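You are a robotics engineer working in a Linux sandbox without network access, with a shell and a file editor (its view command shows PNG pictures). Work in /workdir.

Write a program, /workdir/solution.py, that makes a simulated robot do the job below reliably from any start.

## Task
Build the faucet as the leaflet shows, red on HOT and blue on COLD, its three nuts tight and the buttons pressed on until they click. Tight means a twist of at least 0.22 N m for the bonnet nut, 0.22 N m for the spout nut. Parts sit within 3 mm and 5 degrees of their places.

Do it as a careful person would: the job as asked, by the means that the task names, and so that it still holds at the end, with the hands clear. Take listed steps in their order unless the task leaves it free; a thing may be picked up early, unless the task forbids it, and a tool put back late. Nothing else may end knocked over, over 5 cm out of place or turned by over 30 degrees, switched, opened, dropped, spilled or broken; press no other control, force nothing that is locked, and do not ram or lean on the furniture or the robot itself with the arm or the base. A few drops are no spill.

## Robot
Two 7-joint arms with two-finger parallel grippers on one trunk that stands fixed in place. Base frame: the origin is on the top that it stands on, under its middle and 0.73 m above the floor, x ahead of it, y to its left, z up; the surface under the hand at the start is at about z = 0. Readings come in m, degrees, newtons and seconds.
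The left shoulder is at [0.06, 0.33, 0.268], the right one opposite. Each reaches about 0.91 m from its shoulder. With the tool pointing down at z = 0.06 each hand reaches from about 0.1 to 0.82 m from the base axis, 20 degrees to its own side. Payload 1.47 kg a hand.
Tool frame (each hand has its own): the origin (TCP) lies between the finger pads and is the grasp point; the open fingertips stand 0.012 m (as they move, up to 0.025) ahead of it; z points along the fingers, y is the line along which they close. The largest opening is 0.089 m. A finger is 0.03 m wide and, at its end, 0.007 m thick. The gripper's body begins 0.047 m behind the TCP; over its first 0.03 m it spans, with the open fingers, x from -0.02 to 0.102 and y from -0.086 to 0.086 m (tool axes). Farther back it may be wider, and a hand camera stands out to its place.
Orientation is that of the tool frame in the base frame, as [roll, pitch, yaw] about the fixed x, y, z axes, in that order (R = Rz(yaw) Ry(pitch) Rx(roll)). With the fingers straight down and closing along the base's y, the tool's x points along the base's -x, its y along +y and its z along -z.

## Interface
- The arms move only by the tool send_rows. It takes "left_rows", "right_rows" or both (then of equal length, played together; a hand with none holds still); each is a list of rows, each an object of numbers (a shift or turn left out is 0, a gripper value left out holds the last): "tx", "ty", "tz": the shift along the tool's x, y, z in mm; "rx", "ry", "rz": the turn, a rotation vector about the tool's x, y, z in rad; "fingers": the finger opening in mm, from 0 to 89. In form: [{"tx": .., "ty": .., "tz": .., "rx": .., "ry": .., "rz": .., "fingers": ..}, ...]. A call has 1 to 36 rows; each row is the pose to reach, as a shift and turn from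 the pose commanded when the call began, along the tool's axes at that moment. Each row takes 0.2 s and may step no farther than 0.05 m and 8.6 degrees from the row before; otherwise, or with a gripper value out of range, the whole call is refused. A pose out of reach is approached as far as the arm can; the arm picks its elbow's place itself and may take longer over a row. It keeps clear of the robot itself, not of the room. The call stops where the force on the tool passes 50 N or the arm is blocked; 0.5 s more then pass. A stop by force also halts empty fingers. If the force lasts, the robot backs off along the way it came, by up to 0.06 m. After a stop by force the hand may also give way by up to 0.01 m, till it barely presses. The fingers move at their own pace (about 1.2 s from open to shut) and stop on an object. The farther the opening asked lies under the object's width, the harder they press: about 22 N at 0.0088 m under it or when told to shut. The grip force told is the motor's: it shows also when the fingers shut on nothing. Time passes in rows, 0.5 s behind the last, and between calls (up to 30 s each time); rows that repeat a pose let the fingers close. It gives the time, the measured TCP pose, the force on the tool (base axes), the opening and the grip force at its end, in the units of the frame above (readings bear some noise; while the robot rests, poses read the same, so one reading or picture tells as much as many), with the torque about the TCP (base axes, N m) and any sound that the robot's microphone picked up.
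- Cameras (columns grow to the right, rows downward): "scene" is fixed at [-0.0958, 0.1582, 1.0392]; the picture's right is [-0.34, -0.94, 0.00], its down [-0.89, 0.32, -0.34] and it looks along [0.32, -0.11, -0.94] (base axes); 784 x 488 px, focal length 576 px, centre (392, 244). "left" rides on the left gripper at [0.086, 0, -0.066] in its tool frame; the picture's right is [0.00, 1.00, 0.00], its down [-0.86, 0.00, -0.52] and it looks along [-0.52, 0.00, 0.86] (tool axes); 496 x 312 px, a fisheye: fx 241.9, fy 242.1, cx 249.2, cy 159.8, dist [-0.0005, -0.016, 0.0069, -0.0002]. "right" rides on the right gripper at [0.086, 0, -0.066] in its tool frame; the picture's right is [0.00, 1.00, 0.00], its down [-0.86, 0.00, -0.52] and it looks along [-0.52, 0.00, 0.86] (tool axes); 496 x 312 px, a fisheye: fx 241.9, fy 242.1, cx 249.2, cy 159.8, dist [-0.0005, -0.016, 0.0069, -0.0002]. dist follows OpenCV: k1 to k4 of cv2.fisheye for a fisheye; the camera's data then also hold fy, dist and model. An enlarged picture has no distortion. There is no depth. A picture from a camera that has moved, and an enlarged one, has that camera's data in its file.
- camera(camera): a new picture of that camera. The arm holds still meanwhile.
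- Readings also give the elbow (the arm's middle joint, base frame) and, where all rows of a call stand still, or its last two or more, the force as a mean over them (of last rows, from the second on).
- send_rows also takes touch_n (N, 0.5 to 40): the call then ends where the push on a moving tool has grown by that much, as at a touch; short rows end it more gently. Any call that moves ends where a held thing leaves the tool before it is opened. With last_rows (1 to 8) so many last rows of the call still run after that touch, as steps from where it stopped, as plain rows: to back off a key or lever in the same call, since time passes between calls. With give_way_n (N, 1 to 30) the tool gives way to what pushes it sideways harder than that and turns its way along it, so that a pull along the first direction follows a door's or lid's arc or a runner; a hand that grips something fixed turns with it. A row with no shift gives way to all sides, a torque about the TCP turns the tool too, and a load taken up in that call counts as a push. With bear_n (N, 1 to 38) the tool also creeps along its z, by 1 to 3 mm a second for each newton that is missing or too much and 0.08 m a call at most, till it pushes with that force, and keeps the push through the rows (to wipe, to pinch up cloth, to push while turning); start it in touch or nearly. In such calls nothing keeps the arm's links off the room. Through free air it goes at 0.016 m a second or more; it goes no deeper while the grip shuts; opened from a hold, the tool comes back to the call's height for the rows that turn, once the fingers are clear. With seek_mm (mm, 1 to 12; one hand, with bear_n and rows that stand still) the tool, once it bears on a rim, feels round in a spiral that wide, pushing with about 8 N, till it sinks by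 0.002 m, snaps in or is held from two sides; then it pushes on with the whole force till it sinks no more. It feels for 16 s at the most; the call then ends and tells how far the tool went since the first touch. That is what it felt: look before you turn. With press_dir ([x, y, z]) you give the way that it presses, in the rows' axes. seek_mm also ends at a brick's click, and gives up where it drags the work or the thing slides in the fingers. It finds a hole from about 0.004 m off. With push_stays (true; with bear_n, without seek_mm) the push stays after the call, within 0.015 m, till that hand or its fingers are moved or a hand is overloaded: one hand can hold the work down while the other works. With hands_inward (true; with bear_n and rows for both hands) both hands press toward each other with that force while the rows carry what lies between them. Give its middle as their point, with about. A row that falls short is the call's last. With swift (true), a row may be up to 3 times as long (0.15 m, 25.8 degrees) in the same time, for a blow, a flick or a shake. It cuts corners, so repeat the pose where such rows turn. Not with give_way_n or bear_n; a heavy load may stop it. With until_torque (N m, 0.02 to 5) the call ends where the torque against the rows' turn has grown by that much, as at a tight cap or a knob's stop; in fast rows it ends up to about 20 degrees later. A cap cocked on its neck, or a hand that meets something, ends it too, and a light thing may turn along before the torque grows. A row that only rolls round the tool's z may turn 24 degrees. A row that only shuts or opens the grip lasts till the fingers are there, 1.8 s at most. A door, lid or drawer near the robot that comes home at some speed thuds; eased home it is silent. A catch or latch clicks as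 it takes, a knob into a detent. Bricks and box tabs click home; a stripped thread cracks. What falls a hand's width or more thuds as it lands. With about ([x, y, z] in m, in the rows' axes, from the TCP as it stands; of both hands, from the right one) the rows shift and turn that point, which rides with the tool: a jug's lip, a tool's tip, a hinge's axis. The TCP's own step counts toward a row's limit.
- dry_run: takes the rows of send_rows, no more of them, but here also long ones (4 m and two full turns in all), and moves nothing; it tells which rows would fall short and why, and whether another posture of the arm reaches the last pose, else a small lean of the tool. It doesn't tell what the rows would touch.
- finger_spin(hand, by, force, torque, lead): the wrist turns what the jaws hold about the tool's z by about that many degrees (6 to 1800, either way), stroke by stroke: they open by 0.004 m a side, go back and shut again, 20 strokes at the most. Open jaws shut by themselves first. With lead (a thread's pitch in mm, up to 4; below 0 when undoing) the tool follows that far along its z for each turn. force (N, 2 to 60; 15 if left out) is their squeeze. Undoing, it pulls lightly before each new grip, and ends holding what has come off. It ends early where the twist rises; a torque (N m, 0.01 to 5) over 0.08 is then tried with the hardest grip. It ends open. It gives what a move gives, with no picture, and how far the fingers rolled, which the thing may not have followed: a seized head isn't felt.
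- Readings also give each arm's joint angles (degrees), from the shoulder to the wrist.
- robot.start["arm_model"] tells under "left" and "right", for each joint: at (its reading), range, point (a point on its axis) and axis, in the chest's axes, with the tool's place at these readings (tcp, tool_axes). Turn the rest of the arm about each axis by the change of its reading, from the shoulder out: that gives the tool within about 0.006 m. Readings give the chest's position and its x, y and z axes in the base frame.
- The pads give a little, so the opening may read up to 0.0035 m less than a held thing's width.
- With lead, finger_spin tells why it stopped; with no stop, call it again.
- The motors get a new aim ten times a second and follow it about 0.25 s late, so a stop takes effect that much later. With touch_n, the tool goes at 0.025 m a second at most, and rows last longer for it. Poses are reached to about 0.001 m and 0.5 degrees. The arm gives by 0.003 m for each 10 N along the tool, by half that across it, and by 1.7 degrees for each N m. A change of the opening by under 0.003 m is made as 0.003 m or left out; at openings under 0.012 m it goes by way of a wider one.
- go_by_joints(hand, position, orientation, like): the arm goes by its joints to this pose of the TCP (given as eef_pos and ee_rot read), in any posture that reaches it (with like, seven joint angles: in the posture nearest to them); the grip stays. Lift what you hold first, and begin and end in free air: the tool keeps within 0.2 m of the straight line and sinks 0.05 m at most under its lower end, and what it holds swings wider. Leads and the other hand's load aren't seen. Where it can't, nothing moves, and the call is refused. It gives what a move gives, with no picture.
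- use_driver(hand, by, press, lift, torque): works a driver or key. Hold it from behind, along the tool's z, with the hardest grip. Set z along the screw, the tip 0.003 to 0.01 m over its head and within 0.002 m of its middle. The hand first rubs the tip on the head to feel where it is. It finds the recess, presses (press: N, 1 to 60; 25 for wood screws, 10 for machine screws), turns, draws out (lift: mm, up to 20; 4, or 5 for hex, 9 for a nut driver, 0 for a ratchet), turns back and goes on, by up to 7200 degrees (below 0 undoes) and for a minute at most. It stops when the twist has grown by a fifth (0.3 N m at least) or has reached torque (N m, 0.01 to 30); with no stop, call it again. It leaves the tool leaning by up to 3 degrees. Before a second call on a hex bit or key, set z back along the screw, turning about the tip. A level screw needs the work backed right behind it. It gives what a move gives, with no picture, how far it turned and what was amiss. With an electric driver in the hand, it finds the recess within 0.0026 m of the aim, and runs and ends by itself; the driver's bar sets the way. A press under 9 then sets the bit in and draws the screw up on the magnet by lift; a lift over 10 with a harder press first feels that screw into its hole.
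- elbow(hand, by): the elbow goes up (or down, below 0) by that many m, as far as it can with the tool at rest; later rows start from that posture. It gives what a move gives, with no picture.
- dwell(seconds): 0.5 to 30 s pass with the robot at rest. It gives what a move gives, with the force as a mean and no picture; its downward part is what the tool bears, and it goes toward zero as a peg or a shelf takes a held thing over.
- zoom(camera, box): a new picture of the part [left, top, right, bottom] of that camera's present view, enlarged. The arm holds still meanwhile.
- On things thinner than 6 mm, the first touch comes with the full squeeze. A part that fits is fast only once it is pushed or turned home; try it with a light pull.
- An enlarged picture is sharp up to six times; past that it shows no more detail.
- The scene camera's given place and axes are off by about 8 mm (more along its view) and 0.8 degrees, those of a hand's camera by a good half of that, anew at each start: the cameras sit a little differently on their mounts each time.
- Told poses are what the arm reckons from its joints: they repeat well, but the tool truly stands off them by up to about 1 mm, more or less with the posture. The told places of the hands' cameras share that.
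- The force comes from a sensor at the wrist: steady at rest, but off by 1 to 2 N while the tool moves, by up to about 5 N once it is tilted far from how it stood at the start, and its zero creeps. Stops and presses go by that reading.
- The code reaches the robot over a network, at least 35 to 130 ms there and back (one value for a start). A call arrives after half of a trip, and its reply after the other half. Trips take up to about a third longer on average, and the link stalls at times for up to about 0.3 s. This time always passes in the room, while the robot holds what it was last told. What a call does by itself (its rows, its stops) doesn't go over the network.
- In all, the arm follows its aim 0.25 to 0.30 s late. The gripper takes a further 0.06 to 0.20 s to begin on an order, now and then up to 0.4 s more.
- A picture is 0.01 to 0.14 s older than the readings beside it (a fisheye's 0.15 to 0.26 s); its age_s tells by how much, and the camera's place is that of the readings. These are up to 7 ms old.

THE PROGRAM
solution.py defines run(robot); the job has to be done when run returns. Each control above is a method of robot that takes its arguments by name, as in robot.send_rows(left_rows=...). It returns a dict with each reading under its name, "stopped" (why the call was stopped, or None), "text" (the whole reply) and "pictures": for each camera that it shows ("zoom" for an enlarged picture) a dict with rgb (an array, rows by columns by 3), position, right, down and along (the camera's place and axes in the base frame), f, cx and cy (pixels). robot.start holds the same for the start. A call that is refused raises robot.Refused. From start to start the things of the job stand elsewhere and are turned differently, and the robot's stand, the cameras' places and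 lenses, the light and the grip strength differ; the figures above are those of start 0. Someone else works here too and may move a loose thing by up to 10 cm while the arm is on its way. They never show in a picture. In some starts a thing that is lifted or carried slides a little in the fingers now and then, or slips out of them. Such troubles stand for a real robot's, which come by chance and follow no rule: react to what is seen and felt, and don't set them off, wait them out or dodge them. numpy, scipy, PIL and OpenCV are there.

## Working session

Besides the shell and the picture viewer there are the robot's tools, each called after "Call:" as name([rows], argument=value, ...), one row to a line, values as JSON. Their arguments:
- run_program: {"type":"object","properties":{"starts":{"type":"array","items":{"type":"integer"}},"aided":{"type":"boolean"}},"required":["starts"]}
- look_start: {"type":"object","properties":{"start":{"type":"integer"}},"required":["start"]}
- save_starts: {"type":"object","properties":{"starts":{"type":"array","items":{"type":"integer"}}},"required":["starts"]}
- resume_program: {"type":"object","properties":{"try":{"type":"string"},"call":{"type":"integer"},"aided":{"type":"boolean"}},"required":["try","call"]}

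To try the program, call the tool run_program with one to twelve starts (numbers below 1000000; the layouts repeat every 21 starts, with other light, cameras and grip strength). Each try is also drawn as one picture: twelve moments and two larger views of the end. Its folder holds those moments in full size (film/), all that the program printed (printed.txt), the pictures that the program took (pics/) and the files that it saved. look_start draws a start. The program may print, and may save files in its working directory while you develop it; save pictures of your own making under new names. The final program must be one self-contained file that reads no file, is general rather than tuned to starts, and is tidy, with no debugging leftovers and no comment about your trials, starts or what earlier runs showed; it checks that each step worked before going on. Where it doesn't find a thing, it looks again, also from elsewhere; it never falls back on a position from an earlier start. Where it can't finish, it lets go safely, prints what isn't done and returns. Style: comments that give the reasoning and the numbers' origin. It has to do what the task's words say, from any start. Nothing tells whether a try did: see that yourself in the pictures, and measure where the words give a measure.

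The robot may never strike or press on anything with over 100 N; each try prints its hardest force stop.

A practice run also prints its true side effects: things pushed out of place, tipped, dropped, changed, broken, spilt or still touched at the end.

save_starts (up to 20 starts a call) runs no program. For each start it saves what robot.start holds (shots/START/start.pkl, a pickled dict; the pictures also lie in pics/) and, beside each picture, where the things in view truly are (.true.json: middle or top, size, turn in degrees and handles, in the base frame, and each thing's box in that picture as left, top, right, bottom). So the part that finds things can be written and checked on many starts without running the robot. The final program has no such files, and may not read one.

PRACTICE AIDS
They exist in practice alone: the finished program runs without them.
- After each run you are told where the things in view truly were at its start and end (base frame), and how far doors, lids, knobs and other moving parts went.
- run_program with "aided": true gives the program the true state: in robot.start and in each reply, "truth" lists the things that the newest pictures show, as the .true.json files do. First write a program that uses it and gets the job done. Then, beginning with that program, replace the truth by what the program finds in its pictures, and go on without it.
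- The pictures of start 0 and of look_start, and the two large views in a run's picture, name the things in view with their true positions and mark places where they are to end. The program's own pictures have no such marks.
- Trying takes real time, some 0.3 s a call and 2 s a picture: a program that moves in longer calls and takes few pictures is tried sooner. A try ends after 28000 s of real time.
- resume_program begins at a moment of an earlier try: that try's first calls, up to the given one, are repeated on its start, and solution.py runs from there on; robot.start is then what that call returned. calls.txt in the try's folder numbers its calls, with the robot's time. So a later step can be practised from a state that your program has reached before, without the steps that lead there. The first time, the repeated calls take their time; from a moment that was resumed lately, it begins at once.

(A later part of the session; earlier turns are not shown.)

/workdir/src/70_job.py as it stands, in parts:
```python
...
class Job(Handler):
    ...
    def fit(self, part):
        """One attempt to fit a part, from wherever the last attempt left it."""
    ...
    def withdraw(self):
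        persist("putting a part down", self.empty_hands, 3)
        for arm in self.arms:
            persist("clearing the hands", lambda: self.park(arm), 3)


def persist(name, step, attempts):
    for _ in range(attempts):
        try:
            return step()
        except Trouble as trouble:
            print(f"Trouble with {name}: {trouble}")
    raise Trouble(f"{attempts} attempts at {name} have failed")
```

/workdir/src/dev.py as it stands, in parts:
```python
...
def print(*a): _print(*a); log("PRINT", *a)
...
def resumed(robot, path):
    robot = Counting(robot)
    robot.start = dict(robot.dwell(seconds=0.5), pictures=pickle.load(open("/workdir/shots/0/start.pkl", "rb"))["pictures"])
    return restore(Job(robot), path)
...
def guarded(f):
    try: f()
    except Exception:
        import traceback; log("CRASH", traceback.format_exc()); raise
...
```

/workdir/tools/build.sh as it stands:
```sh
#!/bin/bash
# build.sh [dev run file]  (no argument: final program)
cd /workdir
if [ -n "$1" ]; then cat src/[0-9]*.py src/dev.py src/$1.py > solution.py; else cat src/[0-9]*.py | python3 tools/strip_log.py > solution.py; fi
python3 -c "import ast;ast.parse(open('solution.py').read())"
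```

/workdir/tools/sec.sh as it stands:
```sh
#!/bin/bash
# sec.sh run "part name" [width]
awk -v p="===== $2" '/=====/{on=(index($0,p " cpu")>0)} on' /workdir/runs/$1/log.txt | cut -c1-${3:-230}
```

```bash
cd /workdir; cat src/60_handle.py
```

```text
# ---------------------------------------------------------------- picking up and passing on

FINGER_PLAY = 12.0  # how much wider than a part the jaws open for it
MEETING_PLACE = np.array([330.0, 0.0, 280.0])  # over the stand, where both arms are at ease even when level


class Handler(Lookout):
    """Gets a part into a hand, the right way up."""

    def grasp_pose(self, hold, floors):
        """The tool on a loose part, drawn back to keep the tips off what it rests on; and by how much."""
        pose = hold.tool(hold.part.foot, hold.part.frame)
        tips = [[x, side * (hold.width / 2 + y), fingertip(hold.width)]
                for x in (-15, -5, 5, 15) for y in (0, 8) for side in (-1, 1)]
        back = max(0, rise_needed(pose.tcp + tips @ pose.axes.T, floors, 1.6)) / -pose.axes[2, 2]
        return pose.back(back), back

    def grasps(self, part, holds):
        """The ways to take a part that leave room for the hand, easiest first. Each is an arm, the
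        poses from which it looks at the part and at which it grips, and the hold."""
        floors, things = self.bench.around(part)
        things = nearby(part.middle, things, 250)
        top, options = at_height(part.middle, part.top), []
        for hold in holds:
            pose, back = self.grasp_pose(hold, floors)
            # The boxes that stand for the fingers are generous, which a makeshift hold may use up.
            poses, room, least = [pose], np.inf, -1.0 if hold.end is None else 1.5
            while back <= hold.spare and room > least and len(poses) < 9:
                points = poses[-1].hand(hold.width + FINGER_PLAY)
                room = min(room, clearance(points, things), clearance(points, COLUMNS) - 4,
                           np.inf if clearance(points, floors) > 0 else least)
                # It backs along the fingers' line, until the camera has a view and nothing is overhead.
                if len(poses) > 3 and not roofed(points, things):
                    break
                poses.append(poses[-1].back(28) if poses[1:] else hold.approach(pose))
            if not (3 < len(poses) < 9 and room > least):
                continue
            hover = poses[-1]
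            sight = clearance(np.linspace(top, hover.tcp + hover.axes @ CAMERA_PLACE, 12)[1:], things + COLUMNS)
            # In degrees of lean, roughly: room for the fingers and for the camera's view count most.
            cost = (0.5 * angle_between(pose.axes[:, 2], -UP) + 2 * max(0, 10 - room) + np.clip(part.radius - sight, 0, 20)
                    + sum(40 for yaw in part.failed_yaws if abs(wrap(pose.yaw - yaw, 180)) < 25))
            if hold.end is None:
                cost += 4 * back
            else:  # a hold that is not ready takes a hand-over, or two if it covers the top
                cost += (abs(wrap(hold.pitch, 90)) * (0.5 + 8 / part.height) + 0.5 * abs(hold.width - part.kind.widths[hold.end])
                         + (not hold.ready) * (160 if hold.end == TOP else 100))
            options += [(cost + 0.2 * max(0, strain + 30) + 0.02 * abs(arm.wrist_turn(pose)) + 3 * arm.parked
                         + 0.015 * flat(pose.tcp - arm.shoulder), arm, [hover, pose], hold)
                        for arm in self.arms for strain in [max(arm.strain(pose), arm.strain(hover))] if strain <= 0]
        chosen = []
        for _, arm, (hover, pose), hold in sorted(options, key=lambda option: option[0]):
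            if not any(arm is rival and abs(wrap(pose.yaw - other.yaw)) < 40 and abs(pose.lean - other.lean) < 12
                       for rival, (_, other), _ in chosen):
                chosen.append((arm, [hover, pose], hold))
        return chosen

    def proper_grasps(self, part):
        """The plate is too long to be lifted clear of the deck by a leaning hand, or from under its edge."""
        holds = table_holds(part)
        if part.kind_name == "plate" and part.top < 20:
            holds = [hold for hold in holds if abs(wrap(hold.pitch, 180)) < 10 and not roofed(part.outline(), self.bench.stand())]
        return self.grasps(part, holds)

    def unblock(self, part):
        """Makes room around a part: sets a loose neighbour aside, or else slides the part itself."""
        for other in self.bench.parts:
            if other is not part and other.foot is not None and not other.done \
                    and flat(other.middle - part.middle) < part.extent + other.extent + 50:
                foot, other.foot = other.foot, None
                helps = self.proper_grasps(part)
                other.foot = foot
                if helps and other.axis[2] > 0.99 and not first_floor(other.kind_name) and self.proper_grasps(other):
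                    log("set aside", other.name)
                    return self.set_down(self.pick(other))
        self.slide(part)

    def slide(self, part):
        """Slides a part to where there is room, with one corner of the shut fingers: hooked into its
        hole if it has one, or else pressing on its top."""
        start, hub = part.foot, part.foot + part.height / 4 * part.axis
        top = at_height(hub, tops(nearby(hub, part.prisms(), 0)).max())
        others = self.bench.around(part)[1] + COLUMNS
        shadows = [thing[:3] + [-np.inf] + thing[4:] for thing in others]  # under the deck there is no room either
        outline = part.outline() * [1, 1, 0] + UP
        moves = []
        for distance, direction in product((25, 45, 70), range(0, 360, 15)):
            rooms = [clearance(outline + d * heading(direction), shadows) for d in range(0, distance + 1, 5)]
            if min(rooms) > min(rooms[0], 2) - 0.5:
                moves.append((0.4 * distance - min(rooms[-1], 35), distance * heading(direction)))
        ways = []
        for cost, move in sorted(moves, key=lambda move: move[0])[:12]:
            part.foot = start + move
            cost += 100 * (not self.proper_grasps(part))
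            part.foot = start
            for yaw, lean in product(range(0, 360, 20), (22, 34, 48, -22, -34)):
                pose = Pose(top, yaw, lean)
                pose = pose.moved(-pose.axes @ [-15 * np.sign(lean), 0, fingertip(0)])
                poses = [pose.moved(6 * UP).back(80), pose, pose.moved(1.3 * move)]
                hands = [p.hand(0) for p in (poses[0], pose.moved(6 * UP), pose.moved(-5 * UP), poses[2].moved(-5 * UP))]
                room = clearance(np.vstack(hands), others + [TABLE])
                # The corner's steep side leads, as its flat side would ride up out of a hole.
                askew = abs(wrap(yaw + 180 * (lean > 0) - bearing(move)))
                ways += [(cost + 3 * max(0, 10 - room) + 0.2 * max(0, strain + 30) + 0.3 * askew + abs(lean) / 2, arm, poses, move)
                         for arm in self.arms for strain in [max(map(arm.strain, poses))] if room > 0 > strain]
        arm, poses, move = self.reachable([way[1:] for way in sorted(ways, key=lambda way: way[0])])
        log("slide", part.name, arm.name, poses[1], move)
        self.go(arm, poses[0], fingers=40)
        self.look_closely(arm, part)
        pose = poses[1].moved(part.foot - start)
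        arm.fingers(0)
        arm.feel(pose.moved(6 * UP), 8, 15)
        if arm.feel(pose.moved(-5 * UP), 4, 1.5):
            arm.send([arm.pose] * 4 + arm.between(arm.pose, arm.pose.moved(move), 4), bear_n=4, press_dir=(-UP @ arm.axes).tolist())
            play = 0.0
        else:
            play = 10.0  # from the hole's middle to its wall
            arm.feel(arm.pose.moved(move + play * unit(move)), 12)
        log("slid", play, arm.tcp - pose.tcp, arm.force)
        part.foot = part.foot + at_height(arm.tcp - pose.tcp, 0) - play * unit(move)
        arm.line(arm.pose.moved(-play / 3 * unit(move)).at_height(pose.tcp[2] + 6), 4)
        arm.line(arm.pose.back(80))

    def grip(self, arm, hold, foot, frame):
        """Shuts the jaws on a part that has this pose."""
        arm.fingers(0)
        log("gripped", hold.part.name, arm.gap, arm.reply[arm.name + "_finger_force"], arm.force)
        if not hold.width - 5.5 < arm.gap < hold.width + 4:  # the pads give by up to 3.5 mm, and rubber by more
            arm.fingers(hold.width + FINGER_PLAY)
            raise Trouble("the fingers did not close on it")
        # The jaws centre the part between them, and square it to their faces.
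        arm.hold = hold._replace(foot=np.where([1, 0, 1], (foot - arm.tcp) @ arm.axes, hold.foot))

    def line_up(self, part):
        """Brings a hand to where it sees that the part is as the grasp was planned for."""
        for _ in range(4):
            ways = self.proper_grasps(part)
            if part.failed_yaws[1:] or not part.rests(part.frame, 18):  # then a deep grip matters most
                ways = self.grasps(part, makeshift_holds(part))[:6] + ways
            elif len(ways) < 3:
                ways += self.grasps(part, makeshift_holds(part))
            if not ways:
                self.unblock(part)
                continue
            arm, (hover, _), hold = self.reachable(ways)
            log("plan", part.name, arm.name, hover, "end", hold.end, "pitch", hold.pitch, len(ways))
            self.go(arm, hover, fingers=hold.width + FINGER_PLAY)
            if self.look_closely(arm, part) < 5:
                return arm, hold
        raise Trouble("the hand does not get lined up with it")

    def pick(self, part):
        try:
            arm, hold = self.line_up(part)
        except Trouble:
            part.lose(part.last_place if part.foot is None else part.middle)
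            raise
        pose, _ = self.grasp_pose(hold, self.bench.around(part)[0])
        hover, foot, frame = arm.pose, part.foot, part.frame
        part.failed_yaws.append(pose.yaw)
        part.lose(part.middle)
        try:
            if (arm.feel(hold.approach(pose).back(10), 15, 15) or arm.feel(pose, 8)) and np.linalg.norm(arm.tcp - pose.tcp) > 2.5:
                log("met", arm.tcp - pose.tcp, arm.force)
                raise Trouble("the fingers met something on their way to it")
            self.grip(arm, hold, foot, frame)
            dev_lifted(self, arm)
            if roofed(arm.body(pose), self.bench.things()):
                arm.move([pose.moved(3 * UP)] + arm.between(pose.moved(3 * UP), hover.moved(3 * UP), 6))
            else:
                arm.send(arm.between(arm.pose, pose.moved(30 * UP), 6))
                if arm.tcp[2] < pose.tcp[2] + 20:  # folded up close to its shoulder, the arm can rise only outward
                    log("outward", arm.tcp - pose.tcp, arm.joints)
                    arm.line(hover, 6)
        except Trouble:
            arm.line(hover)
            raise
        part.failed_yaws = []
        return arm

    def set_down(self, arm):
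        """Puts the held part on the freest spot of the table nearby, if possible as it will stay."""
        part, hold = arm.hold.part, arm.hold
        rests = [(0, part.settled(LEVEL))] if hold.ready else [(0, part.settled(part.frame)), (40, part.frame)]
        things, ways = self.bench.obstacles()[1:] + COLUMNS, []
        spots = grid((150, 500), (-400, 400), 25)
        # Close to a column, the arms are folded too tightly to take it up again in the usual way.
        rooms = np.minimum(plan_distances(spots, things).min(1), plan_distances(spots, COLUMNS).min(1) - 100)
        costs = 0.05 * flat(spots - arm.tcp) - np.minimum(rooms, 70)
        for index, yaw, (cost, rest) in product(np.argsort(costs)[:30], range(0, 360, 30), rests):
            frame, offset = part.stance(yawed(yaw) @ rest)
            pose = hold.tool(spots[index] + offset, frame)
            fall = max(0, 1 - pose.hand(hold.width + 8)[:, 2].min())
            pose = pose.moved(fall * UP)
            room = min(clearance(arm.body(p), things) for p in (pose, pose.moved(50 * UP)))
            if room > 10 and arm.strain(pose) < -10 and not roofed(arm.body(pose), things):
                ways.append((cost + costs[index] + 8 * fall - min(room, 50) + 0.05 * abs(arm.wrist_turn(pose)), pose))
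        _, (above, pose), _ = self.reachable([(arm, [pose.moved(12 * UP), pose], None)
                                              for _, pose in sorted(ways, key=lambda way: way[0])])
        self.go(arm, above)
        for _ in range(2):  # the force's reading may jump by a few newtons as the hand sets off
            if not arm.feel(pose.moved(-3 * UP), 5, 1.5) or arm.tcp[2] < pose.tcp[2] + 2:
                break
        log("set down", part.name, arm.held_pose()[0], arm.tcp - pose.tcp, arm.force)
        self.let_go(arm)
        self.bench.record(part, Fit(1.0, part.foot, part.frame))
        arm.line(hold.approach(arm.pose))

    def let_go(self, arm):
        part, width = arm.hold.part, arm.hold.width
        part.foot, part.frame = arm.held_pose()
        arm.hold = None
        arm.fingers(width + 8)

    def meetings(self, giver, taker):
        """Ways to pass a part on, as the giver's pose, and the taker's hold and pose; easiest first.
        The hands point at each other, or form a V that is open at the top."""
        hold, things, options = giver.hold, self.bench.things(), []
        for take in next_holds(hold):
            between = unit(hold.frame[2] - take.frame[2])  # in the part's axes, from the giver to the taker
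            for spin in range(0, 360, 15):
                toward = [0.0, -giver.side, 0.0]
                frame = frame_around(np.array(toward)) @ yawed(spin) @ frame_around(between).T
                foot = MEETING_PLACE - frame @ (hold.frame.T @ (fingertip(hold.width) * UP - hold.foot))
                give, pose = hold.tool(foot, frame), take.tool(foot, frame)
                room = hand_distances((pose.back(5).hand(take.width + 8) - give.tcp) @ give.axes, hold.width).min()
                strain = max(giver.strain(give), taker.strain(pose), taker.strain(pose.back(150)))
                if room > -2 and strain < 0 and clearance(np.vstack([giver.body(give), pose.hand(89)]), things) > 15:
                    # Best with the fingers pointing down, and the cameras on top.
                    options.append((sum(60 * p.axes[2, 2] - 30 * p.axes[2, 0] + 0.1 * abs(arm.wrist_turn(p))
                                        for arm, p in ((giver, give), (taker, pose))) + 5 * max(0, 3 - room), give, take, pose))
        return [option[1:] for option in sorted(options, key=lambda option: option[0])]

    def hand_over(self, giver):
        """Passes a part that was picked up on its side or upside down to the other hand."""
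        taker = self.arms[giver is self.arms[0]]
        part = giver.hold.part
        for give, take, pose in self.meetings(giver, taker)[:8]:
            self.make_room(giver)
            if giver.can_follow(giver.route(give, self.bench.obstacles())):
                self.go(giver, give)
                giver.raise_elbow()
                if taker.can_follow(taker.route(pose.back(150), self.bench.obstacles()) + [pose]):
                    break
        else:
            raise Trouble("the hands cannot meet")
        log("meet", part.name, give, pose, take.end)
        self.travel(taker, pose.back(150), fingers=89)
        taker.raise_elbow()
        try:
            self.take_over(giver, taker, take)
        finally:
            empty = giver if taker.hold else taker
            empty.line(empty.pose.back(40), 8)
            empty.line(empty.pose.back(100))
            self.park(empty)
        part.frame = LEVEL if take.end == TOP else DOWNWARD
        return taker

    def take_over(self, giver, taker, take):
        """The two arms disagree by up to 4 mm, so the taker goes by what it sees itself."""
        part, (foot, frame) = take.part, giver.held_pose()
        middle, views = foot + frame @ part.centre, []
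        for aside in (-40, 40):
            pose = take.tool(foot, frame).back(30 + part.extent / 2 + part.height / 2)
            taker.line(pose.moved(aside * pose.axes[:, 1]))
            views.append(taker.zoom(middle, min(part.extent, 100) + 16))
        turns = LEVEL if part.kind.period else frame_around(frame[:, 2]).T[:2]
        fit = fit_outline(views, part.kind.model, foot, frame, 9, np.diag([5.0, 5.0, 5.0]), turns, giver.hides)
        keep_all("meet", part.name, views, foot, frame, giver.tcp, giver.axes, giver.gap)
        log("met", part.name, fit.score, "off", (fit.foot + fit.frame @ part.centre - middle) @ pose.axes, angle_between(fit.frame[:, 2], frame[:, 2]), true_hold(giver))
        if fit.score < 0.3:
            raise Trouble("the other hand does not see it between the fingers")
        pose = take.tool(fit.foot, fit.frame)
        taker.line(take.approach(pose), fingers=take.width + 8)
        taker.feel(pose.back(5), 5, 3.0)
        if taker.feel(pose, 4, 0.7):  # on a short part, the two pairs of fingertips meet
            taker.line(taker.pose.back(0.8))
        short = (pose.tcp - taker.tcp) @ pose.axes[:, 2]
        log("felt", short, take.spare, taker.force, giver.force)
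        if short > take.spare:
            raise Trouble("the other hand does not get its fingers around it")
        self.grip(taker, take, fit.foot, fit.frame)
        width, giver.hold = giver.hold.width, None
        giver.fingers(width + FINGER_PLAY)
        log("passed", taker.force, giver.force)
```

```bash
cd /workdir; cat src/70_job.py; ls runs/041_start113 | head -60; sed -n 140,166p runs/041_start113/calls.txt | cut -c1-150
```

```text
# ---------------------------------------------------------------- the job

NUT_TORQUE = 0.32  # N m: the 0.22 asked for, with a margin for the wrist sensor's drift
THREAD_PITCH = 1.5
SPOUT_DRAG = 2.0  # how far its nut takes the spout along, clockwise, as it gets tight
# The fingers' gap for pressing a part home, clear of the post or stem that sticks out through it.
STRADDLE = {"plate": 40, "ring": 32, "spout": 32, "shroud": 14, "handle": 12}


class Job(Handler):
    def place(self, arm, part, height):
        """The point at that height on the axis of the part's post, as this arm reckons it."""
        return at_height(arm.posts[self.bench.side(part.post)], height)

    def square_yaw(self, part):
        return bearing(self.bench.frame[:, 0]) + {"plate": 90, "spout": 180}.get(part.kind_name, 0)

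    def fitting_frame(self, arm):
        """The held part's turn on its post: square to the stand, and the easiest for the arm."""
        part, things = arm.hold.part, self.bench.things() + COLUMNS
        points = hand_points(arm.hold.width + 8)
        points = points[points[:, 2] < -15]

        def cost(frame):
            pose = arm.hold.tool(self.place(arm, part, part.kind.stop), frame)
            room = clearance(pose.tcp + points @ pose.axes.T, things)
            # The posts were measured with the wrist within 70 degrees of the working yaw.
            return (max(0, abs(wrap(pose.yaw - self.working_yaw(arm))) - 45) + 20 * max(0, 10 - room)
                    + 0.3 * abs(arm.wrist_turn(pose) - arm.wrist_turn(arm.pose)) + 50 * max(0, arm.strain(pose) + 5))

        square = self.square_yaw(part) + SPOUT_DRAG * (part.kind_name == "spout")
        return min(map(yawed, square + np.arange(0, 360, part.kind.period or 5)), key=cost)

    def measure_on_post(self, arm, part, frame):
        """The part's best fit anywhere along its post; the seat wins unless another is clearly better."""
        kind, place = part.kind, self.place(arm, part, 0)
        view = arm.zoom(at_height(place, kind.seat + part.height), 34 + kind.period / 12)
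        model, turns = (kind.model.hub(), []) if part.kind_name == "spout" else (kind.model, [UP] * bool(kind.period))
        slack, hidden = np.diag([0.5, 0.5, 2]), self.bench.screen(part, place)
        fits = [part.painted([view], fit_outline([view], model, at_height(place, z), frame, 2, slack, turns, hidden))
                for z in np.arange(kind.seat, kind.entry + 3, 4)]
        keep("after", part.name, view, place, frame, arm.tcp, arm.axes, arm.gap, truth_of(part))
        log("on post", part.name, fits[0].score, fits[0].foot - at_height(place, kind.seat), "best", max(fits, key=by_score)[:2], "yaw", bearing(fits[0].frame[:, 0]), truth_of(part))
        return max(fits, key=lambda fit: fit.score * (1.2 if fit is fits[0] else 1))

    def lower(self, arm):
        """Brings the held part over its post and down as far as the hand can take it."""
        part, frame = arm.hold.part, self.fitting_frame(arm)
        kind, spout = part.kind, part.kind_name == "spout"
        self.go(arm, arm.hold.tool(self.place(arm, part, kind.entry + 15), frame))
        self.look_in_hand(arm)
        arm.feel(arm.hold.tool(self.place(arm, part, kind.entry + 3), frame), 4)
        goal = arm.hold.tool(self.place(arm, part, kind.stop - 1), frame).tcp[2]
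        # A push of over 5 N swivels the spout in the pads. Once well on its post, it is left to the fingertips.
        force, deep_enough = (5, POST_TOP[0] - 12) if spout else (12, kind.stop + 2)
        for attempt in range(3):
            arm.feel(arm.pose.at_height(goal), force, 1.5, give_way_n=1)  # the chamfers then steer the hand
            height = arm.held_pose()[0][2]
            log("lowered", part.name, arm.held_pose()[0] - self.place(arm, part, 0), "force", arm.force, arm.pose[1:], true_hold(arm))
            if height < deep_enough or attempt == 2:
                break
            arm.send([arm.pose] * 2, bear_n=min(force, 8), seek_mm=4, press_dir=(-UP @ arm.axes).tolist())
            log("sought", part.name, arm.held_pose()[0] - self.place(arm, part, 0), "force", arm.force)
            arm.line(arm.pose.moved(UP))
        if spout:  # if it has swivelled, its hub is higher than the hand reckons
            height = max(height, self.measure_on_post(arm, part, frame).foot[2] - 3)
        if height > max(deep_enough, kind.entry - (20 if spout else 4)):
            arm.line(arm.pose.moved((kind.entry + 10 - arm.held_pose()[0][2]) * UP), 6)
            raise Trouble("it does not go onto its post")
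        self.let_go(arm)
        part.on_post = True

    def go_over_post(self, arm, part, height, gap):
        """Brings the empty hand upright over the part's post, and only there changes the fingers' gap."""
        pose = Pose(self.place(arm, part, height), arm.pose.yaw)
        if flat(arm.tcp - pose.tcp) > 25 and (part.kind_name != "spout" or not part.on_post):
            pose = pose._replace(yaw=self.working_yaw(arm))
        self.go(arm, pose, margin=8)
        if abs(arm.gap - gap) > 3:
            arm.fingers(gap)

    def tighten(self, arm, part):
        """Runs a nut down with the wrist, which turns about the tool's own axis."""
        kind = part.kind
        reach = kind.tips + fingertip(kind.widths[TOP])  # from the nut's foot to the TCP
        place = self.place(arm, part, min(part.foot[2], kind.stop + 1) + reach)
        if np.linalg.norm(arm.tcp - place) > 15:
            self.go_over_post(arm, part, place[2] + 30, kind.widths[TOP] + FINGER_PLAY)
        pose = Pose(place, arm.pose.yaw)
        arm.line(pose.moved(3 * UP))
        arm.line(pose)
        for _ in range(6):  # a call makes two to three of the four and a half turns
            stopped = arm.command("finger_spin", by=1440, force=15, torque=NUT_TORQUE, lead=THREAD_PITCH)
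            log("spin", arm.pose, arm.tcp[2] - reach, arm.gap, arm.reply[arm.name + "_ft_torque"])
            if stopped and arm.tcp[2] - reach > kind.seat + 3.5:  # askew: turned back, it drops into the thread's start
                arm.command("finger_spin", by=-450, force=30, lead=-THREAD_PITCH)
            elif stopped and "torque asked for" in stopped:
                return
        raise Trouble("it does not get tight")

    def press(self, arm, part):
        """Pushes a part home with the fingertips; tells whether it then feels seated."""
        gap, kind = STRADDLE.get(part.kind_name, 0), part.kind
        reach = part.height + fingertip(gap)  # from the part's foot to the TCP
        self.go_over_post(arm, part, max(kind.entry, part.top) + fingertip(gap) + 10, gap)
        arm.feel(arm.pose.at_height(kind.seat + reach - 14), 25, 1.2)  # the arm gives by 8 mm under that force
        log("pressed", part.name, arm.tcp[2] - reach - kind.seat, arm.force)
        return abs(arm.tcp[2] - reach - kind.seat) < 2.5

    def seal_is_in(self, arm, part):
        """Straight down its bore, a seal that lies flat is a black ring around the brass floor."""
        top = self.place(arm, part, part.kind.seat + part.height)
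        pose = Pose(top, self.working_yaw(arm), 17)
        self.go(arm, pose._replace(tcp=at_height(top, 240) - pose.axes @ CAMERA_PLACE), fingers=45)
        view = arm.zoom(top, 18)
        ring, floor = (view.share("black", top + radius * heading(np.arange(0, 360, 10.0))) for radius in (7, 1.5))
        keep("bore", part.name, view, top, truth_of(part))
        log("bore", ring, floor, truth_of(part))
        return ring > 0.7 and floor < 0.5

    def see_on_post(self, arm, part):
        """Looks whether the part is on its post, and notes how it sits there."""
        if part.kind_name == "seal":
            fit = Fit(float(self.seal_is_in(arm, part)), self.place(arm, part, part.kind.seat), LEVEL)
        else:
            self.go_over_post(arm, part, 185, max(arm.gap, 45))
            fit = self.measure_on_post(arm, part, yawed(part.yaw))
        part.foot, part.frame, part.on_post = fit.foot, fit.frame, True
        if fit.score < 0.33:
            part.lose(self.place(arm, part, part.kind.entry))
        return part.on_post

    def sits_right(self, arm, part):
        if not self.see_on_post(arm, part):
            raise Trouble("it is not on its post")
        askew = abs(wrap(part.yaw - self.square_yaw(part), 90)) if part.kind_name == "handle" else 0
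        return abs(part.foot[2] - part.kind.seat) < 2.5 and askew < 3.5

    def square_spout(self, arm):
        """Tells whether the spout still points straight ahead after its nut was tightened. If not,
        shutting the jaws around its tube turns it back."""
        (spout,) = self.bench.named("spout")
        foot, square = self.place(arm, spout, spout.kind.seat), yawed(self.square_yaw(spout))
        self.go(arm, Pose(at_height(foot + square @ [90, 0, 0], 250), self.working_yaw(arm)), fingers=60)
        view = arm.zoom(foot + square @ [75, 0, 45], 100)
        turned = [square @ yawed(angle) for angle in np.arange(-20, 20.1, 0.5)]
        spout.frame = max(turned, key=lambda frame: best_shift(view, *SPOUT.outline(foot, frame, view.eye), 0.5, 0.4)[1])
        keep("spout", "spout", view, foot, square, truth_of(spout))
        log("spout yaw", wrap(spout.yaw - self.square_yaw(spout)), truth_of(spout), self.square_yaw(spout))
        if abs(wrap(spout.yaw - self.square_yaw(spout))) < 3:
            return True
        pose = tube_hold(spout, 90, 0).tool(foot, square @ yawed(SPOUT_DRAG / 2))
        self.go(arm, pose.moved(50 * UP), fingers=89)
        arm.feel(pose, 8)
        arm.fingers(20)
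        arm.fingers(60)
        arm.line(pose.moved(50 * UP))
        return False

    def finish(self, arm, part):
        """Makes a part that is on its post fast, and checks it. What does not sit right is taken
        off again by the next attempt, except for a nut, which that one tightens anew."""
        if part.kind_name.endswith("nut"):
            self.tighten(arm, part)
            part.done = self.sits_right(arm, part) and (part.kind_name != "spout nut" or self.square_spout(arm))
        elif part.kind_name in ("spout", "button"):
            part.on_post = self.press(arm, part) or self.sits_right(arm, part)
            part.done = part.on_post and (part.kind_name == "spout" or "snap" in arm.heard)
        else:
            if not (seated := self.sits_right(arm, part)):
                self.press(arm, part)
                seated = self.sits_right(arm, part)
            part.on_post = part.done = seated
        if not part.done:
            raise Trouble("it does not sit right")
        part.foot = self.place(arm, part, part.kind.seat)

    def empty_hands(self):
        for arm in self.arms:
            if arm.hold:
                part = arm.hold.part
                self.set_down(arm)
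                part.lose(part.middle)  # after a mishap it may not have sat in the fingers as reckoned

    def fit(self, part):
        """One attempt to fit a part, from wherever the last attempt left it."""
        self.empty_hands()
        arm = min(self.arms, key=lambda arm: arm.parked)
        if part.foot is None:
            fell_at_post = part.last_place is not None and flat(part.last_place - self.place(arm, part, 0)) < 20
            if not (fell_at_post and self.see_on_post(arm, part)):
                self.find(part)
        if not part.on_post:
            arm = self.pick(part)
            if arm.hold.awkward:
                self.empty_hands()
                self.find(part)
                arm = self.pick(part)
            if arm.hold.end is None:
                raise Trouble("it lies so that no hand gets a good hold of it")
            while not arm.hold.ready:
                arm = self.hand_over(arm)
            self.lower(arm)
        self.finish(arm, part)

    def build(self):
        persist("the survey", self.survey, 3)
        for part in self.bench.parts:
            for arm in self.arms:
                arm.heard = ""
            persist("the " + part.name, lambda: self.fit(part), 10)

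    def withdraw(self):
        persist("putting a part down", self.empty_hands, 3)
        for arm in self.arms:
            persist("clearing the hands", lambda: self.park(arm), 3)


def persist(name, step, attempts):
    for _ in range(attempts):
        try:
            return step()
        except Trouble as trouble:
            print(f"Trouble with {name}: {trouble}")
    raise Trouble(f"{attempts} attempts at {name} have failed")
calls.txt
film
film.png
first.pkl
kept.pkl
log.txt
pics
printed.txt
solution.py
state_108.pkl
state_1131.pkl
state_126.pkl
state_144.pkl
state_163.pkl
state_189.pkl
state_224.pkl
state_547.pkl
state_581.pkl
state_646.pkl
state_726.pkl
state_876.pkl
140 217.3 s send_rows
141 217.4 s dry_run
142 219.1 s send_rows
143 220.6 s send_rows
144 220.8 s zoom
145 221.3 s dry_run
146 227.2 s send_rows
147 228.4 s elbow
148 228.5 s dry_run
149 228.7 s dry_run
150 233.8 s send_rows
151 234.0 s zoom
152 236.4 s send_rows
153 238.5 s send_rows
154 240.1 s send_rows
155 241.1 s send_rows
156 244.4 s send_rows
157 244.7 s dry_run
158 249.0 s send_rows
159 249.1 s zoom
160 250.7 s send_rows
161 253.1 s send_rows
162 255.1 s send_rows
163 257.8 s dwell
164 257.9 s dry_run
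165 261.2 s send_rows
166 261.4 s zoom
```

```bash
cd /workdir; cat src/40_arm.py; sed -n 266,322p src/10_vision.py
```

```text
# ---------------------------------------------------------------- one arm

# The trunk between the arms: a foot with a bracket at 120 mm, and a mast that leans back from it.
TRUNK = [prism((0, 0), 60, 50), prism((0, 0), 130, 8, 0, 110, 50), prism((-10, 0), 900, 28)]
SHOULDERS = {"left": np.array([60.0, 330.0, 268.0]), "right": np.array([60.0, -330.0, 268.0])}
# Each arm stands on a flange and a column that is as thick as the narrow side of its shoulder.
COLUMNS = TRUNK + [prism(shoulder, top, radius) for shoulder in SHOULDERS.values()
                   for top, radius in ((12, 64), (900, 54))]


class Arm:
    def __init__(self, robot, name):
        self.robot, self.name = robot, name
        self.side = 1 if name == "left" else -1
        self.shoulder = SHOULDERS[name]
        self.other_shoulder = self.shoulder * [1, -1, 1]
        lens = robot.start["pictures"][name]
        self.lens = lens["f"], np.array([lens["cx"], lens["cy"]]), np.array(lens["rgb"].shape[1::-1])
        self.mount, self.gains = np.zeros(6), np.ones(3)
        self.bias = np.zeros(3)
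        self.posts = {}  # the tops of the posts as this arm reckons them, by their side of the stand
        self.hold = None
        self.parked = False
        self.elbow_aside = 0.0  # where it stayed when it was last raised
        self.heard = ""
        self.read(robot.start)
        self.aim = self.tcp, self.axes
        self.pose = Pose.of(self.tcp, self.axes)

    def read(self, reply):
        self.reply = reply
        self.heard += reply["text"].partition("heard:")[2].partition("\n")[0]
        self.tcp = 1000 * np.array(reply[self.name + "_eef_pos"]) + self.bias
        self.axes = Rotation.from_euler("xyz", reply[self.name + "_ee_rot"], degrees=True).as_matrix()
        self.gap = 1000 * reply[self.name + "_finger_gap"]
        self.force = np.array(reply[self.name + "_contact_force"])
        self.joints = np.array(reply[self.name + "_joint angles"])

    def wrist_turn(self, pose):
        """About the last joint's angle: zero with the camera facing away from the shoulder."""
        return wrap(pose.yaw - bearing(pose.tcp - 247 * pose.axes[:, 2] - self.shoulder))

    def strain(self, pose):
        """Below zero where the arm is at ease in the pose, and above zero out of its reach.

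        From the arm's model: the wrist joint lies 247 mm behind the TCP and 76 mm aside. The upper
        arm is 298 mm long and the forearm 351, and the elbow folds them to between 170 and 648."""
        axes = pose.axes
        flange = pose.tcp - 247 * axes[:, 2] - self.shoulder
        out = heading(bearing(flange))
        wrist = flange - 76 * unit(out - axes[:, 2] * (out @ axes[:, 2]))
        span = np.linalg.norm(wrist)
        # The forearm comes down on the wrist, so a hand that tilts across it needs more of the last joint.
        slope = np.arcsin(wrist[2] / span) - np.arccos(min((span ** 2 + 351 ** 2 - 298 ** 2) / (702 * span), 1)) - 0.22
        upright = self.wrist_turn(pose)
        tilted = upright + wrap(bearing((np.cos(slope) * out + np.sin(slope) * UP) @ axes) - upright, 180)
        return max(172 - span, span - 635, 190 - flat(flange), max(abs(upright), abs(tilted)) - 162,
                   245 - flat(flange + self.shoulder - self.other_shoulder))

    # ---- moves

    def rows(self, poses):
        tcp, axes = self.aim
        rows = []
        for pose in poses:
            step = np.r_[(pose.tcp - tcp) @ axes, Rotation.from_matrix(axes.T @ pose.axes).as_rotvec()]
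            rows.append(dict(zip(("tx", "ty", "tz", "rx", "ry", "rz"), map(float, step))))
        return rows

    def call(self, control, **arguments):
        try:
            self.read(getattr(self.robot, control)(**arguments))
        except self.robot.Refused as refusal:
            raise Trouble(str(refusal)) from refusal
        self.parked = False

    def send(self, poses, fingers=None, **options):
        """Plays poses as rows; gives the reason if the robot stopped short."""
        for first in range(0, len(poses), 36):
            chunk = poses[first:first + 36]
            rows = self.rows(chunk)
            if fingers is not None:
                rows = [dict(row, fingers=float(np.clip(fingers, 0, 89))) for row in rows]
            self.call("send_rows", **{self.name + "_rows": rows}, **options)
            goal, stopped = chunk[-1], self.reply["stopped"]
            if stopped or options.keys() - {"touch_n"} or np.linalg.norm(goal.tcp - self.tcp) > 4:
                self.resume()
            else:
                # Rows count from the commanded pose, which the readings scatter around by 0.3 mm; a
                # quarter of each difference keeps the record of it from drifting.
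                error = Rotation.from_matrix(goal.axes.T @ self.axes).as_rotvec()
                self.aim, self.pose = (goal.tcp + (self.tcp - goal.tcp) / 4, goal.axes @ turn(error / 4)), goal
            log_reply(self)
            if self.hold and (self.gap < self.hold.width / 3 or "left the tool" in (stopped or "")):
                self.hold.part.lose(self.held_pose()[0])
                log("DROPPED", self.hold.part.name, self.hold.part.last_place, self.pose)
                self.hold = None
                self.robot.dwell(seconds=2)  # for it to come to rest
                raise Trouble("it slipped out of the fingers")
            if stopped:
                return stopped
        return None

    def move(self, poses, **options):
        """As send, for moves that nothing should stop."""
        stopped = self.send(poses, **options)
        if not stopped and 4 < np.linalg.norm(poses[-1].tcp - self.tcp) < 40:  # the elbow may still be on its way
            log("short", poses[-1].tcp - self.tcp, self.joints)
            stopped = self.send(self.between(self.pose, poses[-1]) + poses[-1:], **options)
        if stopped or np.linalg.norm(poses[-1].tcp - self.tcp) > 4:
            log("short", poses[-1].tcp - self.tcp, self.joints)
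            raise Trouble(stopped or "the arm fell short of its goal")

    def resume(self):
        """After a move whose end the robot chose, goes on from where the tool is."""
        self.aim = self.tcp, self.axes
        self.pose = Pose.of(self.tcp, self.axes)

    def command(self, control, **arguments):
        """One of the robot's own manoeuvres."""
        self.call(control, hand=self.name, **arguments)
        self.resume()
        log_reply(self)
        return self.reply["stopped"]

    def raise_elbow(self):
        """The arm turns the tool with all its joints. So its elbow strays sideways from move to move,
        and in the end meets the other arm or drives a joint to its stop."""
        out = heading(bearing(self.tcp - 247 * self.axes[:, 2] - self.shoulder))
        aside = np.cross(out, 1000 * np.array(self.reply[self.name + "_elbow"]) - self.shoulder)[2]
        if abs(aside) > 40 and abs(aside - self.elbow_aside) > 15:
            self.command("elbow", by=0.3)
            log("elbow", self.name, aside, self.joints)
            self.elbow_aside = np.cross(out, 1000 * np.array(self.reply[self.name + "_elbow"]) - self.shoulder)[2]

    def between(self, start, end, step=40.0, around=False):
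        """Poses from start to end; around swings about the shoulder instead of going straight."""
        a, b = start.tcp - self.shoulder, end.tcp - self.shoulder
        swing = wrap(bearing(b) - bearing(a))
        spin = wrap(end.yaw - start.yaw)
        if around:  # turn the way that keeps the last joint inside its range
            spin += 360 * round((swing + self.wrist_turn(end) - self.wrist_turn(start) - spin) / 360)
        length = np.linalg.norm(b - a)
        if around:
            length = np.hypot(length, np.radians(swing) * max(flat(a), flat(b)) / 2)
        angles = np.array([spin, end.lean - start.lean, end.roll - start.roll])
        count = int(np.ceil(max(length / step, (abs(spin) + np.hypot(*angles[1:])) / 8 - 0.01, 1)))
        poses = []
        for t in np.arange(1, count + 1) / count:
            tcp = a + t * (b - a)
            if around:
                radius = flat(a) + t * (flat(b) - flat(a))
                tcp = radius * heading(bearing(a) + t * swing) + tcp[2] * UP
            poses.append(Pose(self.shoulder + tcp, *(start[1:] + t * angles)))
        return poses

    def line(self, end, step=25.0, **options):
        """Goes straight to a pose, and comes to rest there."""
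        self.move(self.between(self.pose, end, step) + [end], **options)

    def feel(self, end, force, step=4.0, **options):
        """Goes straight towards a pose; tells whether something pushed back with that force first."""
        return bool(self.send(self.between(self.pose, end, step), touch_n=force, **options))

    def fingers(self, opening):
        self.send([self.pose] * 2, fingers=opening)

    def held_pose(self):
        return self.tcp + self.axes @ self.hold.foot, self.axes @ self.hold.frame

    def body(self, pose):
        """Points of the hand, and of what it holds."""
        points = pose.hand(self.gap)
        return np.vstack([points, pose.tcp + self.hold.hull() @ pose.axes.T]) if self.hold else points

    def hides(self, points, eye):
        """Which points the hand covers from an eye; its pads give by 3 mm."""
        sight = sight_lines(points, eye, np.arange(2, 50, 2.5))
        return (hand_distances((sight - self.tcp) @ self.axes, self.gap + 3) < 0).any(1)

    def gate(self, pose):
        """The nearest pose from which the hand may turn freely, with a clear way to it. A hand that
        is nearly level rights itself on the spot: turning it while it travels may flip the wrist."""
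        if np.hypot(pose.lean, pose.roll) > 45:
            pose = Pose(pose.tcp, pose.yaw)
        for distance in range(0, 241, 30):
            options = []
            for angle in range(-120, 121, 20):
                gate = pose.moved(distance * heading(angle))
                room = plan_distances(gate.tcp, COLUMNS).min()
                if room > 135 and self.strain(Pose(gate.tcp, bearing(gate.tcp - self.shoulder), 0)) < 0:
                    leg = self.between(pose, gate, 20)
                    if max(map(self.strain, leg)) <= max(self.strain(pose), 0):
                        options.append((min(clearance(self.body(p), COLUMNS) for p in leg), angle))
            if options and max(options)[0] >= min(clearance(self.body(pose), COLUMNS), 12) - 1:
                return pose.moved(distance * heading(max(options)[1])) if distance else pose
        return pose

    def route(self, goal, obstacles, margin=20.0, floor=0.0):
        """Across to the goal over everything by the margin, and never under the floor. The way
        rises late and sinks early, so that a part that slips has but a short way to fall."""
        start = self.pose
        low = max(min(start.tcp[2], goal.tcp[2]), floor)
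        first, last = start.at_height(max(low, start.tcp[2])), goal.at_height(max(low, goal.tcp[2]))
        step = 30 if self.hold else 40
        if flat(last.tcp - first.tcp) < 30 and abs(wrap(last.yaw - first.yaw)) < 10:
            plan = [first] + self.between(first, last, step)
        else:
            gates = [self.gate(first), self.gate(last)]
            # A tilted hand that turns far may line up with the forearm, which flips the wrist.
            ends = [Pose(*gate[:2]) for gate in gates] if abs(wrap(last.yaw - first.yaw)) > 45 else gates
            stops = [first, gates[0], *ends, gates[1], last]
            plan = [first] + [p for k, (a, b) in enumerate(zip(stops, stops[1:])) if a is not b
                              for p in self.between(a.at_height(0), b.at_height(0), step, around=k == 2)]
        needed = [max(rise_needed(self.body(p.at_height(0)), obstacles, margin), low) for p in plan]
        needed = ndimage.maximum_filter1d(needed, 3, mode="nearest")  # so that the steps between are clear too
        needed[0], needed[-1] = max(needed[0], start.tcp[2]), max(needed[-1], goal.tcp[2])
        heights = np.minimum(np.maximum.accumulate(needed), np.maximum.accumulate(needed[::-1])[::-1])
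        if not self.hold:
            heights = np.maximum(heights, np.linspace(heights[0], heights[-1], len(plan)))
        stops = [start] + [p.at_height(z) for p, z in zip(plan, heights)] + [goal]
        return [p for a, b in zip(stops, stops[1:]) if a[1:] != b[1:] or np.linalg.norm(a.tcp - b.tcp) > 0.5
                for p in self.between(a, b, step + 8)] + [goal]

    def can_follow(self, poses):
        keep = np.unique(np.linspace(0, len(poses) - 1, min(len(poses), 36)).round().astype(int))
        reply = self.robot.dry_run(**{self.name + "_rows": self.rows([poses[k] for k in keep])})
        log(*(["dry ok"] if "every row is in reach" in reply["text"] else ["dry", reply["text"][:400], self.joints, [poses[k] for k in keep[::4]], poses[-1]]))
        return "every row is in reach" in reply["text"]

    # ---- pictures

    def camera(self):
        return mounted((CAMERA_AXES @ self.axes.T, self.tcp + self.axes @ CAMERA_PLACE), self.mount)

    def zoom(self, point, radius):
        """An enlarged picture of the ball of that radius around a point."""
        focal, centre, size = self.lens
        axes, eye = self.camera()
        q = axes @ (point - eye)
        # The fisheye is equidistant to within a pixel or two.
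        middle = centre + focal * np.arctan2(flat(q), q[2]) * q[:2] / max(flat(q), 1e-6)
        half = max(focal * np.arctan(radius / np.linalg.norm(q)), 36)  # smaller boxes gain nothing
        middle = np.clip(middle, 20, size - 20)
        return self.picture(np.r_[np.maximum(middle - half, 0), np.minimum(middle + half, size)])

    def picture(self, box):
        reply = self.robot.zoom(camera=self.name, box=[int(v) for v in box])
        view = View(reply["pictures"]["zoom"], self.mount, self.gains)
        # The told TCP and the told camera differ by a millimetre or so that changes with the
        # posture. The jaws keep their place in the picture, so the camera is the reference.
        change = view.told[1] - self.axes @ CAMERA_PLACE - self.tcp
        self.bias, self.tcp = self.bias + change, self.tcp + change
        self.aim, self.pose = (self.aim[0] + change, self.aim[1]), self.pose.moved(change)
        return view
    ray, stiffness = view.ray(view.project(middle) + shift), np.linalg.inv(slack)
    along, offset = ray @ stiffness, (view.eye - middle + start) @ stiffness
    return view.eye - middle - ray * (offset @ along) / (along @ along), score


def nearest_edges(gx, gy, pixels, normals, window):
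    """Offsets along the normals to the strongest nearby edges, and whether there are any."""
    offsets = np.arange(-window, window + 0.1, 0.5)
    line = pixels[:, None] + offsets[:, None] * normals[:, None]
    nx, ny = normals[:, None, :1], normals[:, None, 1:]
    strength = np.linalg.norm(sample(gx, line) * nx + sample(gy, line) * ny, axis=-1)
    peak = np.zeros(strength.shape, bool)
    peak[:, 1:-1] = (strength[:, 1:-1] > strength[:, :-2]) & (strength[:, 1:-1] >= strength[:, 2:])
    merit = peak * np.minimum(strength, 0.05) * np.exp(-(offsets / window) ** 2)
    best = np.clip(merit.argmax(1), 1, len(offsets) - 2)
    before, top, after = (strength[np.arange(len(best)), best + k] for k in (-1, 0, 1))
    vertex = 0.25 * (before - after) / np.minimum(before - 2 * top + after, -1e-9)
    return offsets[best] + np.clip(vertex, -0.25, 0.25), merit.max(1) > 0.008


def fit_outline(views, model, foot, frame=LEVEL, reach=8.0, slack=ON_ITS_PLANE, turns=(), hidden=None):
    """Fits a model to one or two views, starting within reach of the given foot.

    The rows of slack are how far the foot may be off in three directions; turns are the axes about
    which the thing may be turned; hidden tells which points something else covers from an eye."""
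    def visible(view):
        points, tangents = model.outline(foot, frame, view.eye)
        keep = view.inside(view.project(points), -10) & ~(hidden(points, view.eye) if hidden else np.False_)
        return points[keep], tangents[keep], len(points)

    expected, freedom = foot, slack
    for view in views:
        start = foot
        for span in (reach, min(reach, 2.0)):
            points, tangents, _ = visible(view)
            if len(points) < 10:
                return Fit(0.0, foot, frame)
            foot = foot + shift_onto(view, points, tangents, span, 0.4, freedom, foot - start)[0]
        # One view leaves the distance open, and the next one settles it.
        freedom = frame_around(unit(points.mean(0) - view.eye)).T * [[0.5], [0.5], [20]]
    # Edge errors hang together along a rim, so each point counts as good to only 1.5 px.
    prior = 1.5 * block_diag(np.linalg.inv(slack).T, np.eye(len(turns)) / 20)
    for window in (2.5, 1.8, 1.2) * (reach > 5 and len(turns) > 1) + (0.7, 0.55, 0.4, 0.3, 0.25):
        middle, terms, scores = points.mean(0), [], []
        for view in views:
            points, tangents, whole = visible(view)
            if len(points) < 10:
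                return Fit(0.0, foot, frame)
            pixels, normals = view.trace(points, tangents)
            width = np.clip(round(window * view.px_per_mm(middle)), 2, 20)
            gx, gy, field = view.fine_edges()
            offsets, found = nearest_edges(gx, gy, pixels, normals, width)
            motions = list(np.eye(3)) + [np.radians(np.cross(axis, points - middle)) for axis in turns]
            slopes = [((view.project(points + 0.1 * m) - pixels) * normals).sum(1) * 10 for m in motions]
            terms.append([np.column_stack(slopes), offsets, found & view.inside(pixels), 0 * offsets + 0.35 * width])
            agreement = (sample(field, pixels) * doubled(normals)).sum(1) @ (votes(normals) * view.inside(pixels))
            # A few points at the picture's border can match by chance, so they count as half the outline.
```

```bash
cd /workdir; cat > src/dev_x.py <<'E'
def run(robot):
    job = resumed(robot, '/workdir/runs/041_start113/state_163.pkl'); job.survey = lambda: None
    job.bench.parts_all = job.bench.parts
    def go():
        try:
            for part in job.bench.parts[:6]:
                persist("the " + part.name, lambda: job.fit(part), 6)
        except Trouble as t: print("Giving up:", t)
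        job.withdraw()
    guarded(go)
E
tools/build.sh dev_x; cat tools/t8.py | head -40; (timeout 1500 python3 tools/t8.py 0 > /tmp/t8_0.txt 2>&1 &) ; cat tools/q.sh tools/s.sh
```

```text
ONLY='01234'
exec(open('/workdir/tools/off.py').read())
def truename(p): return TRUE_NAME.get(p.kind_name, p.name if p.kind_name in ("cartridge","button") else p.kind_name)
for run in SURVEYS[int(sys.argv[1])::2]:
    K,T=survey_of(run); V=[k[2] for k in K]; t=time.time()
    lines=[]
    for own in {k[1] for k in K}:
        W=[k[2] for k in K if k[1]==own]; g=WOOD/np.median(np.vstack([v.colours(grid((120, 450), (-430, 430), 12)) for v in W]),0)
        for v in W: v.gains=g
    def log(*a):
        if a[0]=='refit': lines.append('refit%.2f'%a[1])
        else: lines.append(a[1][:5]+':'+','.join('%d'%(100*x) for x in a[-1][:3]))
    b=Bench(); ok=b.find_body(V); b.find_leaflet(V); b.read_labels(V); b.find_parts(V)
    bad=[]
    for p in b.parts:
        if p.foot is None: bad.append(p.name+' MISSING'); continue
        c=p.foot+p.frame@[83*(p.kind_name=='spout'),0,0]
        L=[(flat(np.array(x['centre'])*1000-c),x['yaw']) for x in T if x['name']==truename(p)]
        if L:
            d,y=min(L); dy=wrap(p.yaw-y+(90 if p.kind_name=='spout' else 0),p.kind.period) if p.kind.period else 0
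            if d>13 or abs(dy)>4: bad.append('%s off %.0f yaw %.0f'%(p.name,d,dy))
    for x in T:
        if not any(p.foot is not None and truename(p)==x['name'] and flat(np.array(x['centre'])*1000-p.foot-p.frame@[83*(p.kind_name=='spout'),0,0])<16 for p in b.parts): bad.append('UNFOUND '+x['name'])
    _print(run,ok,b.hot_side,'yaw',round(bearing(b.frame[:,0])),'%.0fs'%(time.time()-t),' '.join(lines),'| nut',b.named('spout nut')[0].foot,bad,flush=True)
    pickle.dump(dict(b.__dict__,parts=[(p.foot,p.frame) for p in b.parts]),open('/workdir/runs/%s/bench.pkl'%run,'wb'))
#!/bin/bash
# q.sh run "part name" [width]: a part's log, compact
/workdir/tools/sec.sh $1 "$2" 2000 | grep -v "elbow\|leads.*()$\|not at\|=====\|] dry\|fingers rolled\|] spin\|slipped out\|unw" | sed -E 's/^\[([0-9]*) [0-9]*s\]/\1/; s/  */ /g; s/\. / /g; s/\.\]/]/g; s/\.00([^0-9])/\1/g; s/\[ /[/g; s/([0-9]{2})\.[0-9]+/\1/g; s/ \]/]/g; s/\(0(\.0[0-9])? \[[^]]*\]\) ?//g' | sed "s/ $2//" | cut -c1-${3:-150}
#!/bin/bash
# s.sh run "part name" [width]: a part's log, without the routine lines
/workdir/tools/sec.sh $1 "$2" 2000 | grep -v "=====\|] plan\|] gripped\|in hand\|] spin\|fingers rolled\|DROPPED\|slipped out\|] ways\|] dry\|] not at\|reply (stops so far: [0-9]*, the hardest at [0-9]* N)\|] leads.*()$" | sed -E 's/^\[([0-9]*) [0-9]*s\]/\1/; s/  */ /g; s/\. / /g; s/\.\]/]/g; s/\.00([^0-9])/\1/g; s/\[ /[/g; s/([0-9]{2})\.[0-9]+/\1/g; s/ \]/]/g; s/\(0(\.0[0-9])? \[[^]]*\]\) ?//g' | sed "s/ $2//" | grep -v "leads.*()$" | cut -c1-${3:-170}
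```

Call:
resume_program(try="041_start113", call=163, aided=true)

```text
start 113: the program crashed; ended at 259 s after 1 calls; force stops 0; side effects: faucet seal1 is still touched; picture: runs/042_start113/film.png
truly, at the start (base frame, m): cover plate middle [0.165, -0.016, 0.007], turned -110.0 degrees; valve seal middle [0.228, -0.232, 0.007], turned -67.0 degrees; hot cartridge middle [0.182, 0.181, 0.037], turned -100.0 degrees; valve shroud middle [0.287, -0.22, 0.025], turned -74.0 degrees; cross handle middle [0.383, 0.18, 0.008], turned -80.0 degrees; valve seal middle [0.146, -0.282, 0.007], turned -88.0 degrees; cold cartridge middle [0.198, 0.28, 0.037], turned -100.0 degrees; valve shroud middle [0.236, -0.33, 0.025], turned -64.0 degrees; cross handle middle [0.44, 0.273, 0.008], turned -46.0 degrees; spray diverter middle [0.19, 0.231, 0.022], turned -100.0 degrees; bearing ring middle [0.405, -0.223, 0.004], turned -99.0 degrees; swivel spout middle [0.274, 0.4, 0.056], turned -81.0 degrees; bonnet nut middle [0.266, 0.204, 0.009], turned -95.0 degrees; hot button middle [0.302, -0.279, 0.006], turned -116.0 degrees; bonnet nut middle [0.264, 0.292, 0.009], turned -103.0 degrees; cold button middle [0.35, -0.255, 0.006], turned -99.0 degrees
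truly, at the end (base frame, m): cover plate middle [0.311, -0.001, 0.07], turned -90.0 degrees; valve seal middle [0.228, -0.232, 0.007], turned -67.0 degrees; hot cartridge middle [0.182, 0.181, 0.037], turned -100.0 degrees; valve shroud middle [0.287, -0.22, 0.025], turned -74.0 degrees; cross handle middle [0.383, 0.18, 0.008], turned -80.0 degrees; valve seal middle [0.31, 0.102, 0.111], turned -71.0 degrees; cold cartridge middle [0.198, 0.28, 0.037], turned -100.0 degrees; valve shroud middle [0.236, -0.33, 0.025], turned -64.0 degrees; cross handle middle [0.44, 0.273, 0.008], turned -46.0 degrees; spray diverter middle [0.31, 0.0, 0.116], turned -127.0 degrees; bearing ring middle [0.405, -0.223, 0.004], turned -99.0 degrees; swivel spout middle [0.274, 0.4, 0.056], turned -81.0 degrees; bonnet nut middle [0.266, 0.204, 0.009], turned -95.0 degrees; bonnet nut middle [0.264, 0.292, 0.009], turned -103.0 degrees; cold button middle [0.35, -0.255, 0.006], turned -99.0 degrees; spout nut middle [0.427, -0.15, 0.011], turned -71.0 degrees
Traceback (most recent call last):
  File "solution.py", line 2340, in run
    guarded(go)
    ~~~~~~~^^^^
  File "solution.py", line 2321, in guarded
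    try: f()
         ~^^
  File "solution.py", line 2337, in go
    persist("the " + part.name, lambda: job.fit(part), 6)
    ~~~~~~~^^^^^^^^^^^^^^^^^^^^^^^^^^^^^^^^^^^^^^^^^^^^^^
  File "solution.py", line 2230, in persist
    return step()
  File "solution.py", line 2337, in <lambda>
    persist("the " + part.name, lambda: job.fit(part), 6)
                                        ~~~~~~~^^^^^^
  File "solution.py", line 2318, in fit
    save_state(self); log("=====", part.name, "cpu", time.process_time()); return _fit(self, part)
    ~~~~~~~~~~^^^^^^
  File "solution.py", line 2302, in save_state
    pickle.dump(st, open("state_%d.pkl" % DEV["calls"], "wb"))
    ~~~~~~~~~~~^^^^^^^^^^^^^^^^^^^^^^^^^^^^^^^^^^^^^^^^^^^^^^^
_pickle.PicklingError: Can't pickle <class '<run_path>.Part'>: import of module '<run_path>' failed
```

```bash
cd /workdir; sed -i '/parts_all/d' src/dev_x.py; tools/build.sh dev_x
```

```text
(no output)
```

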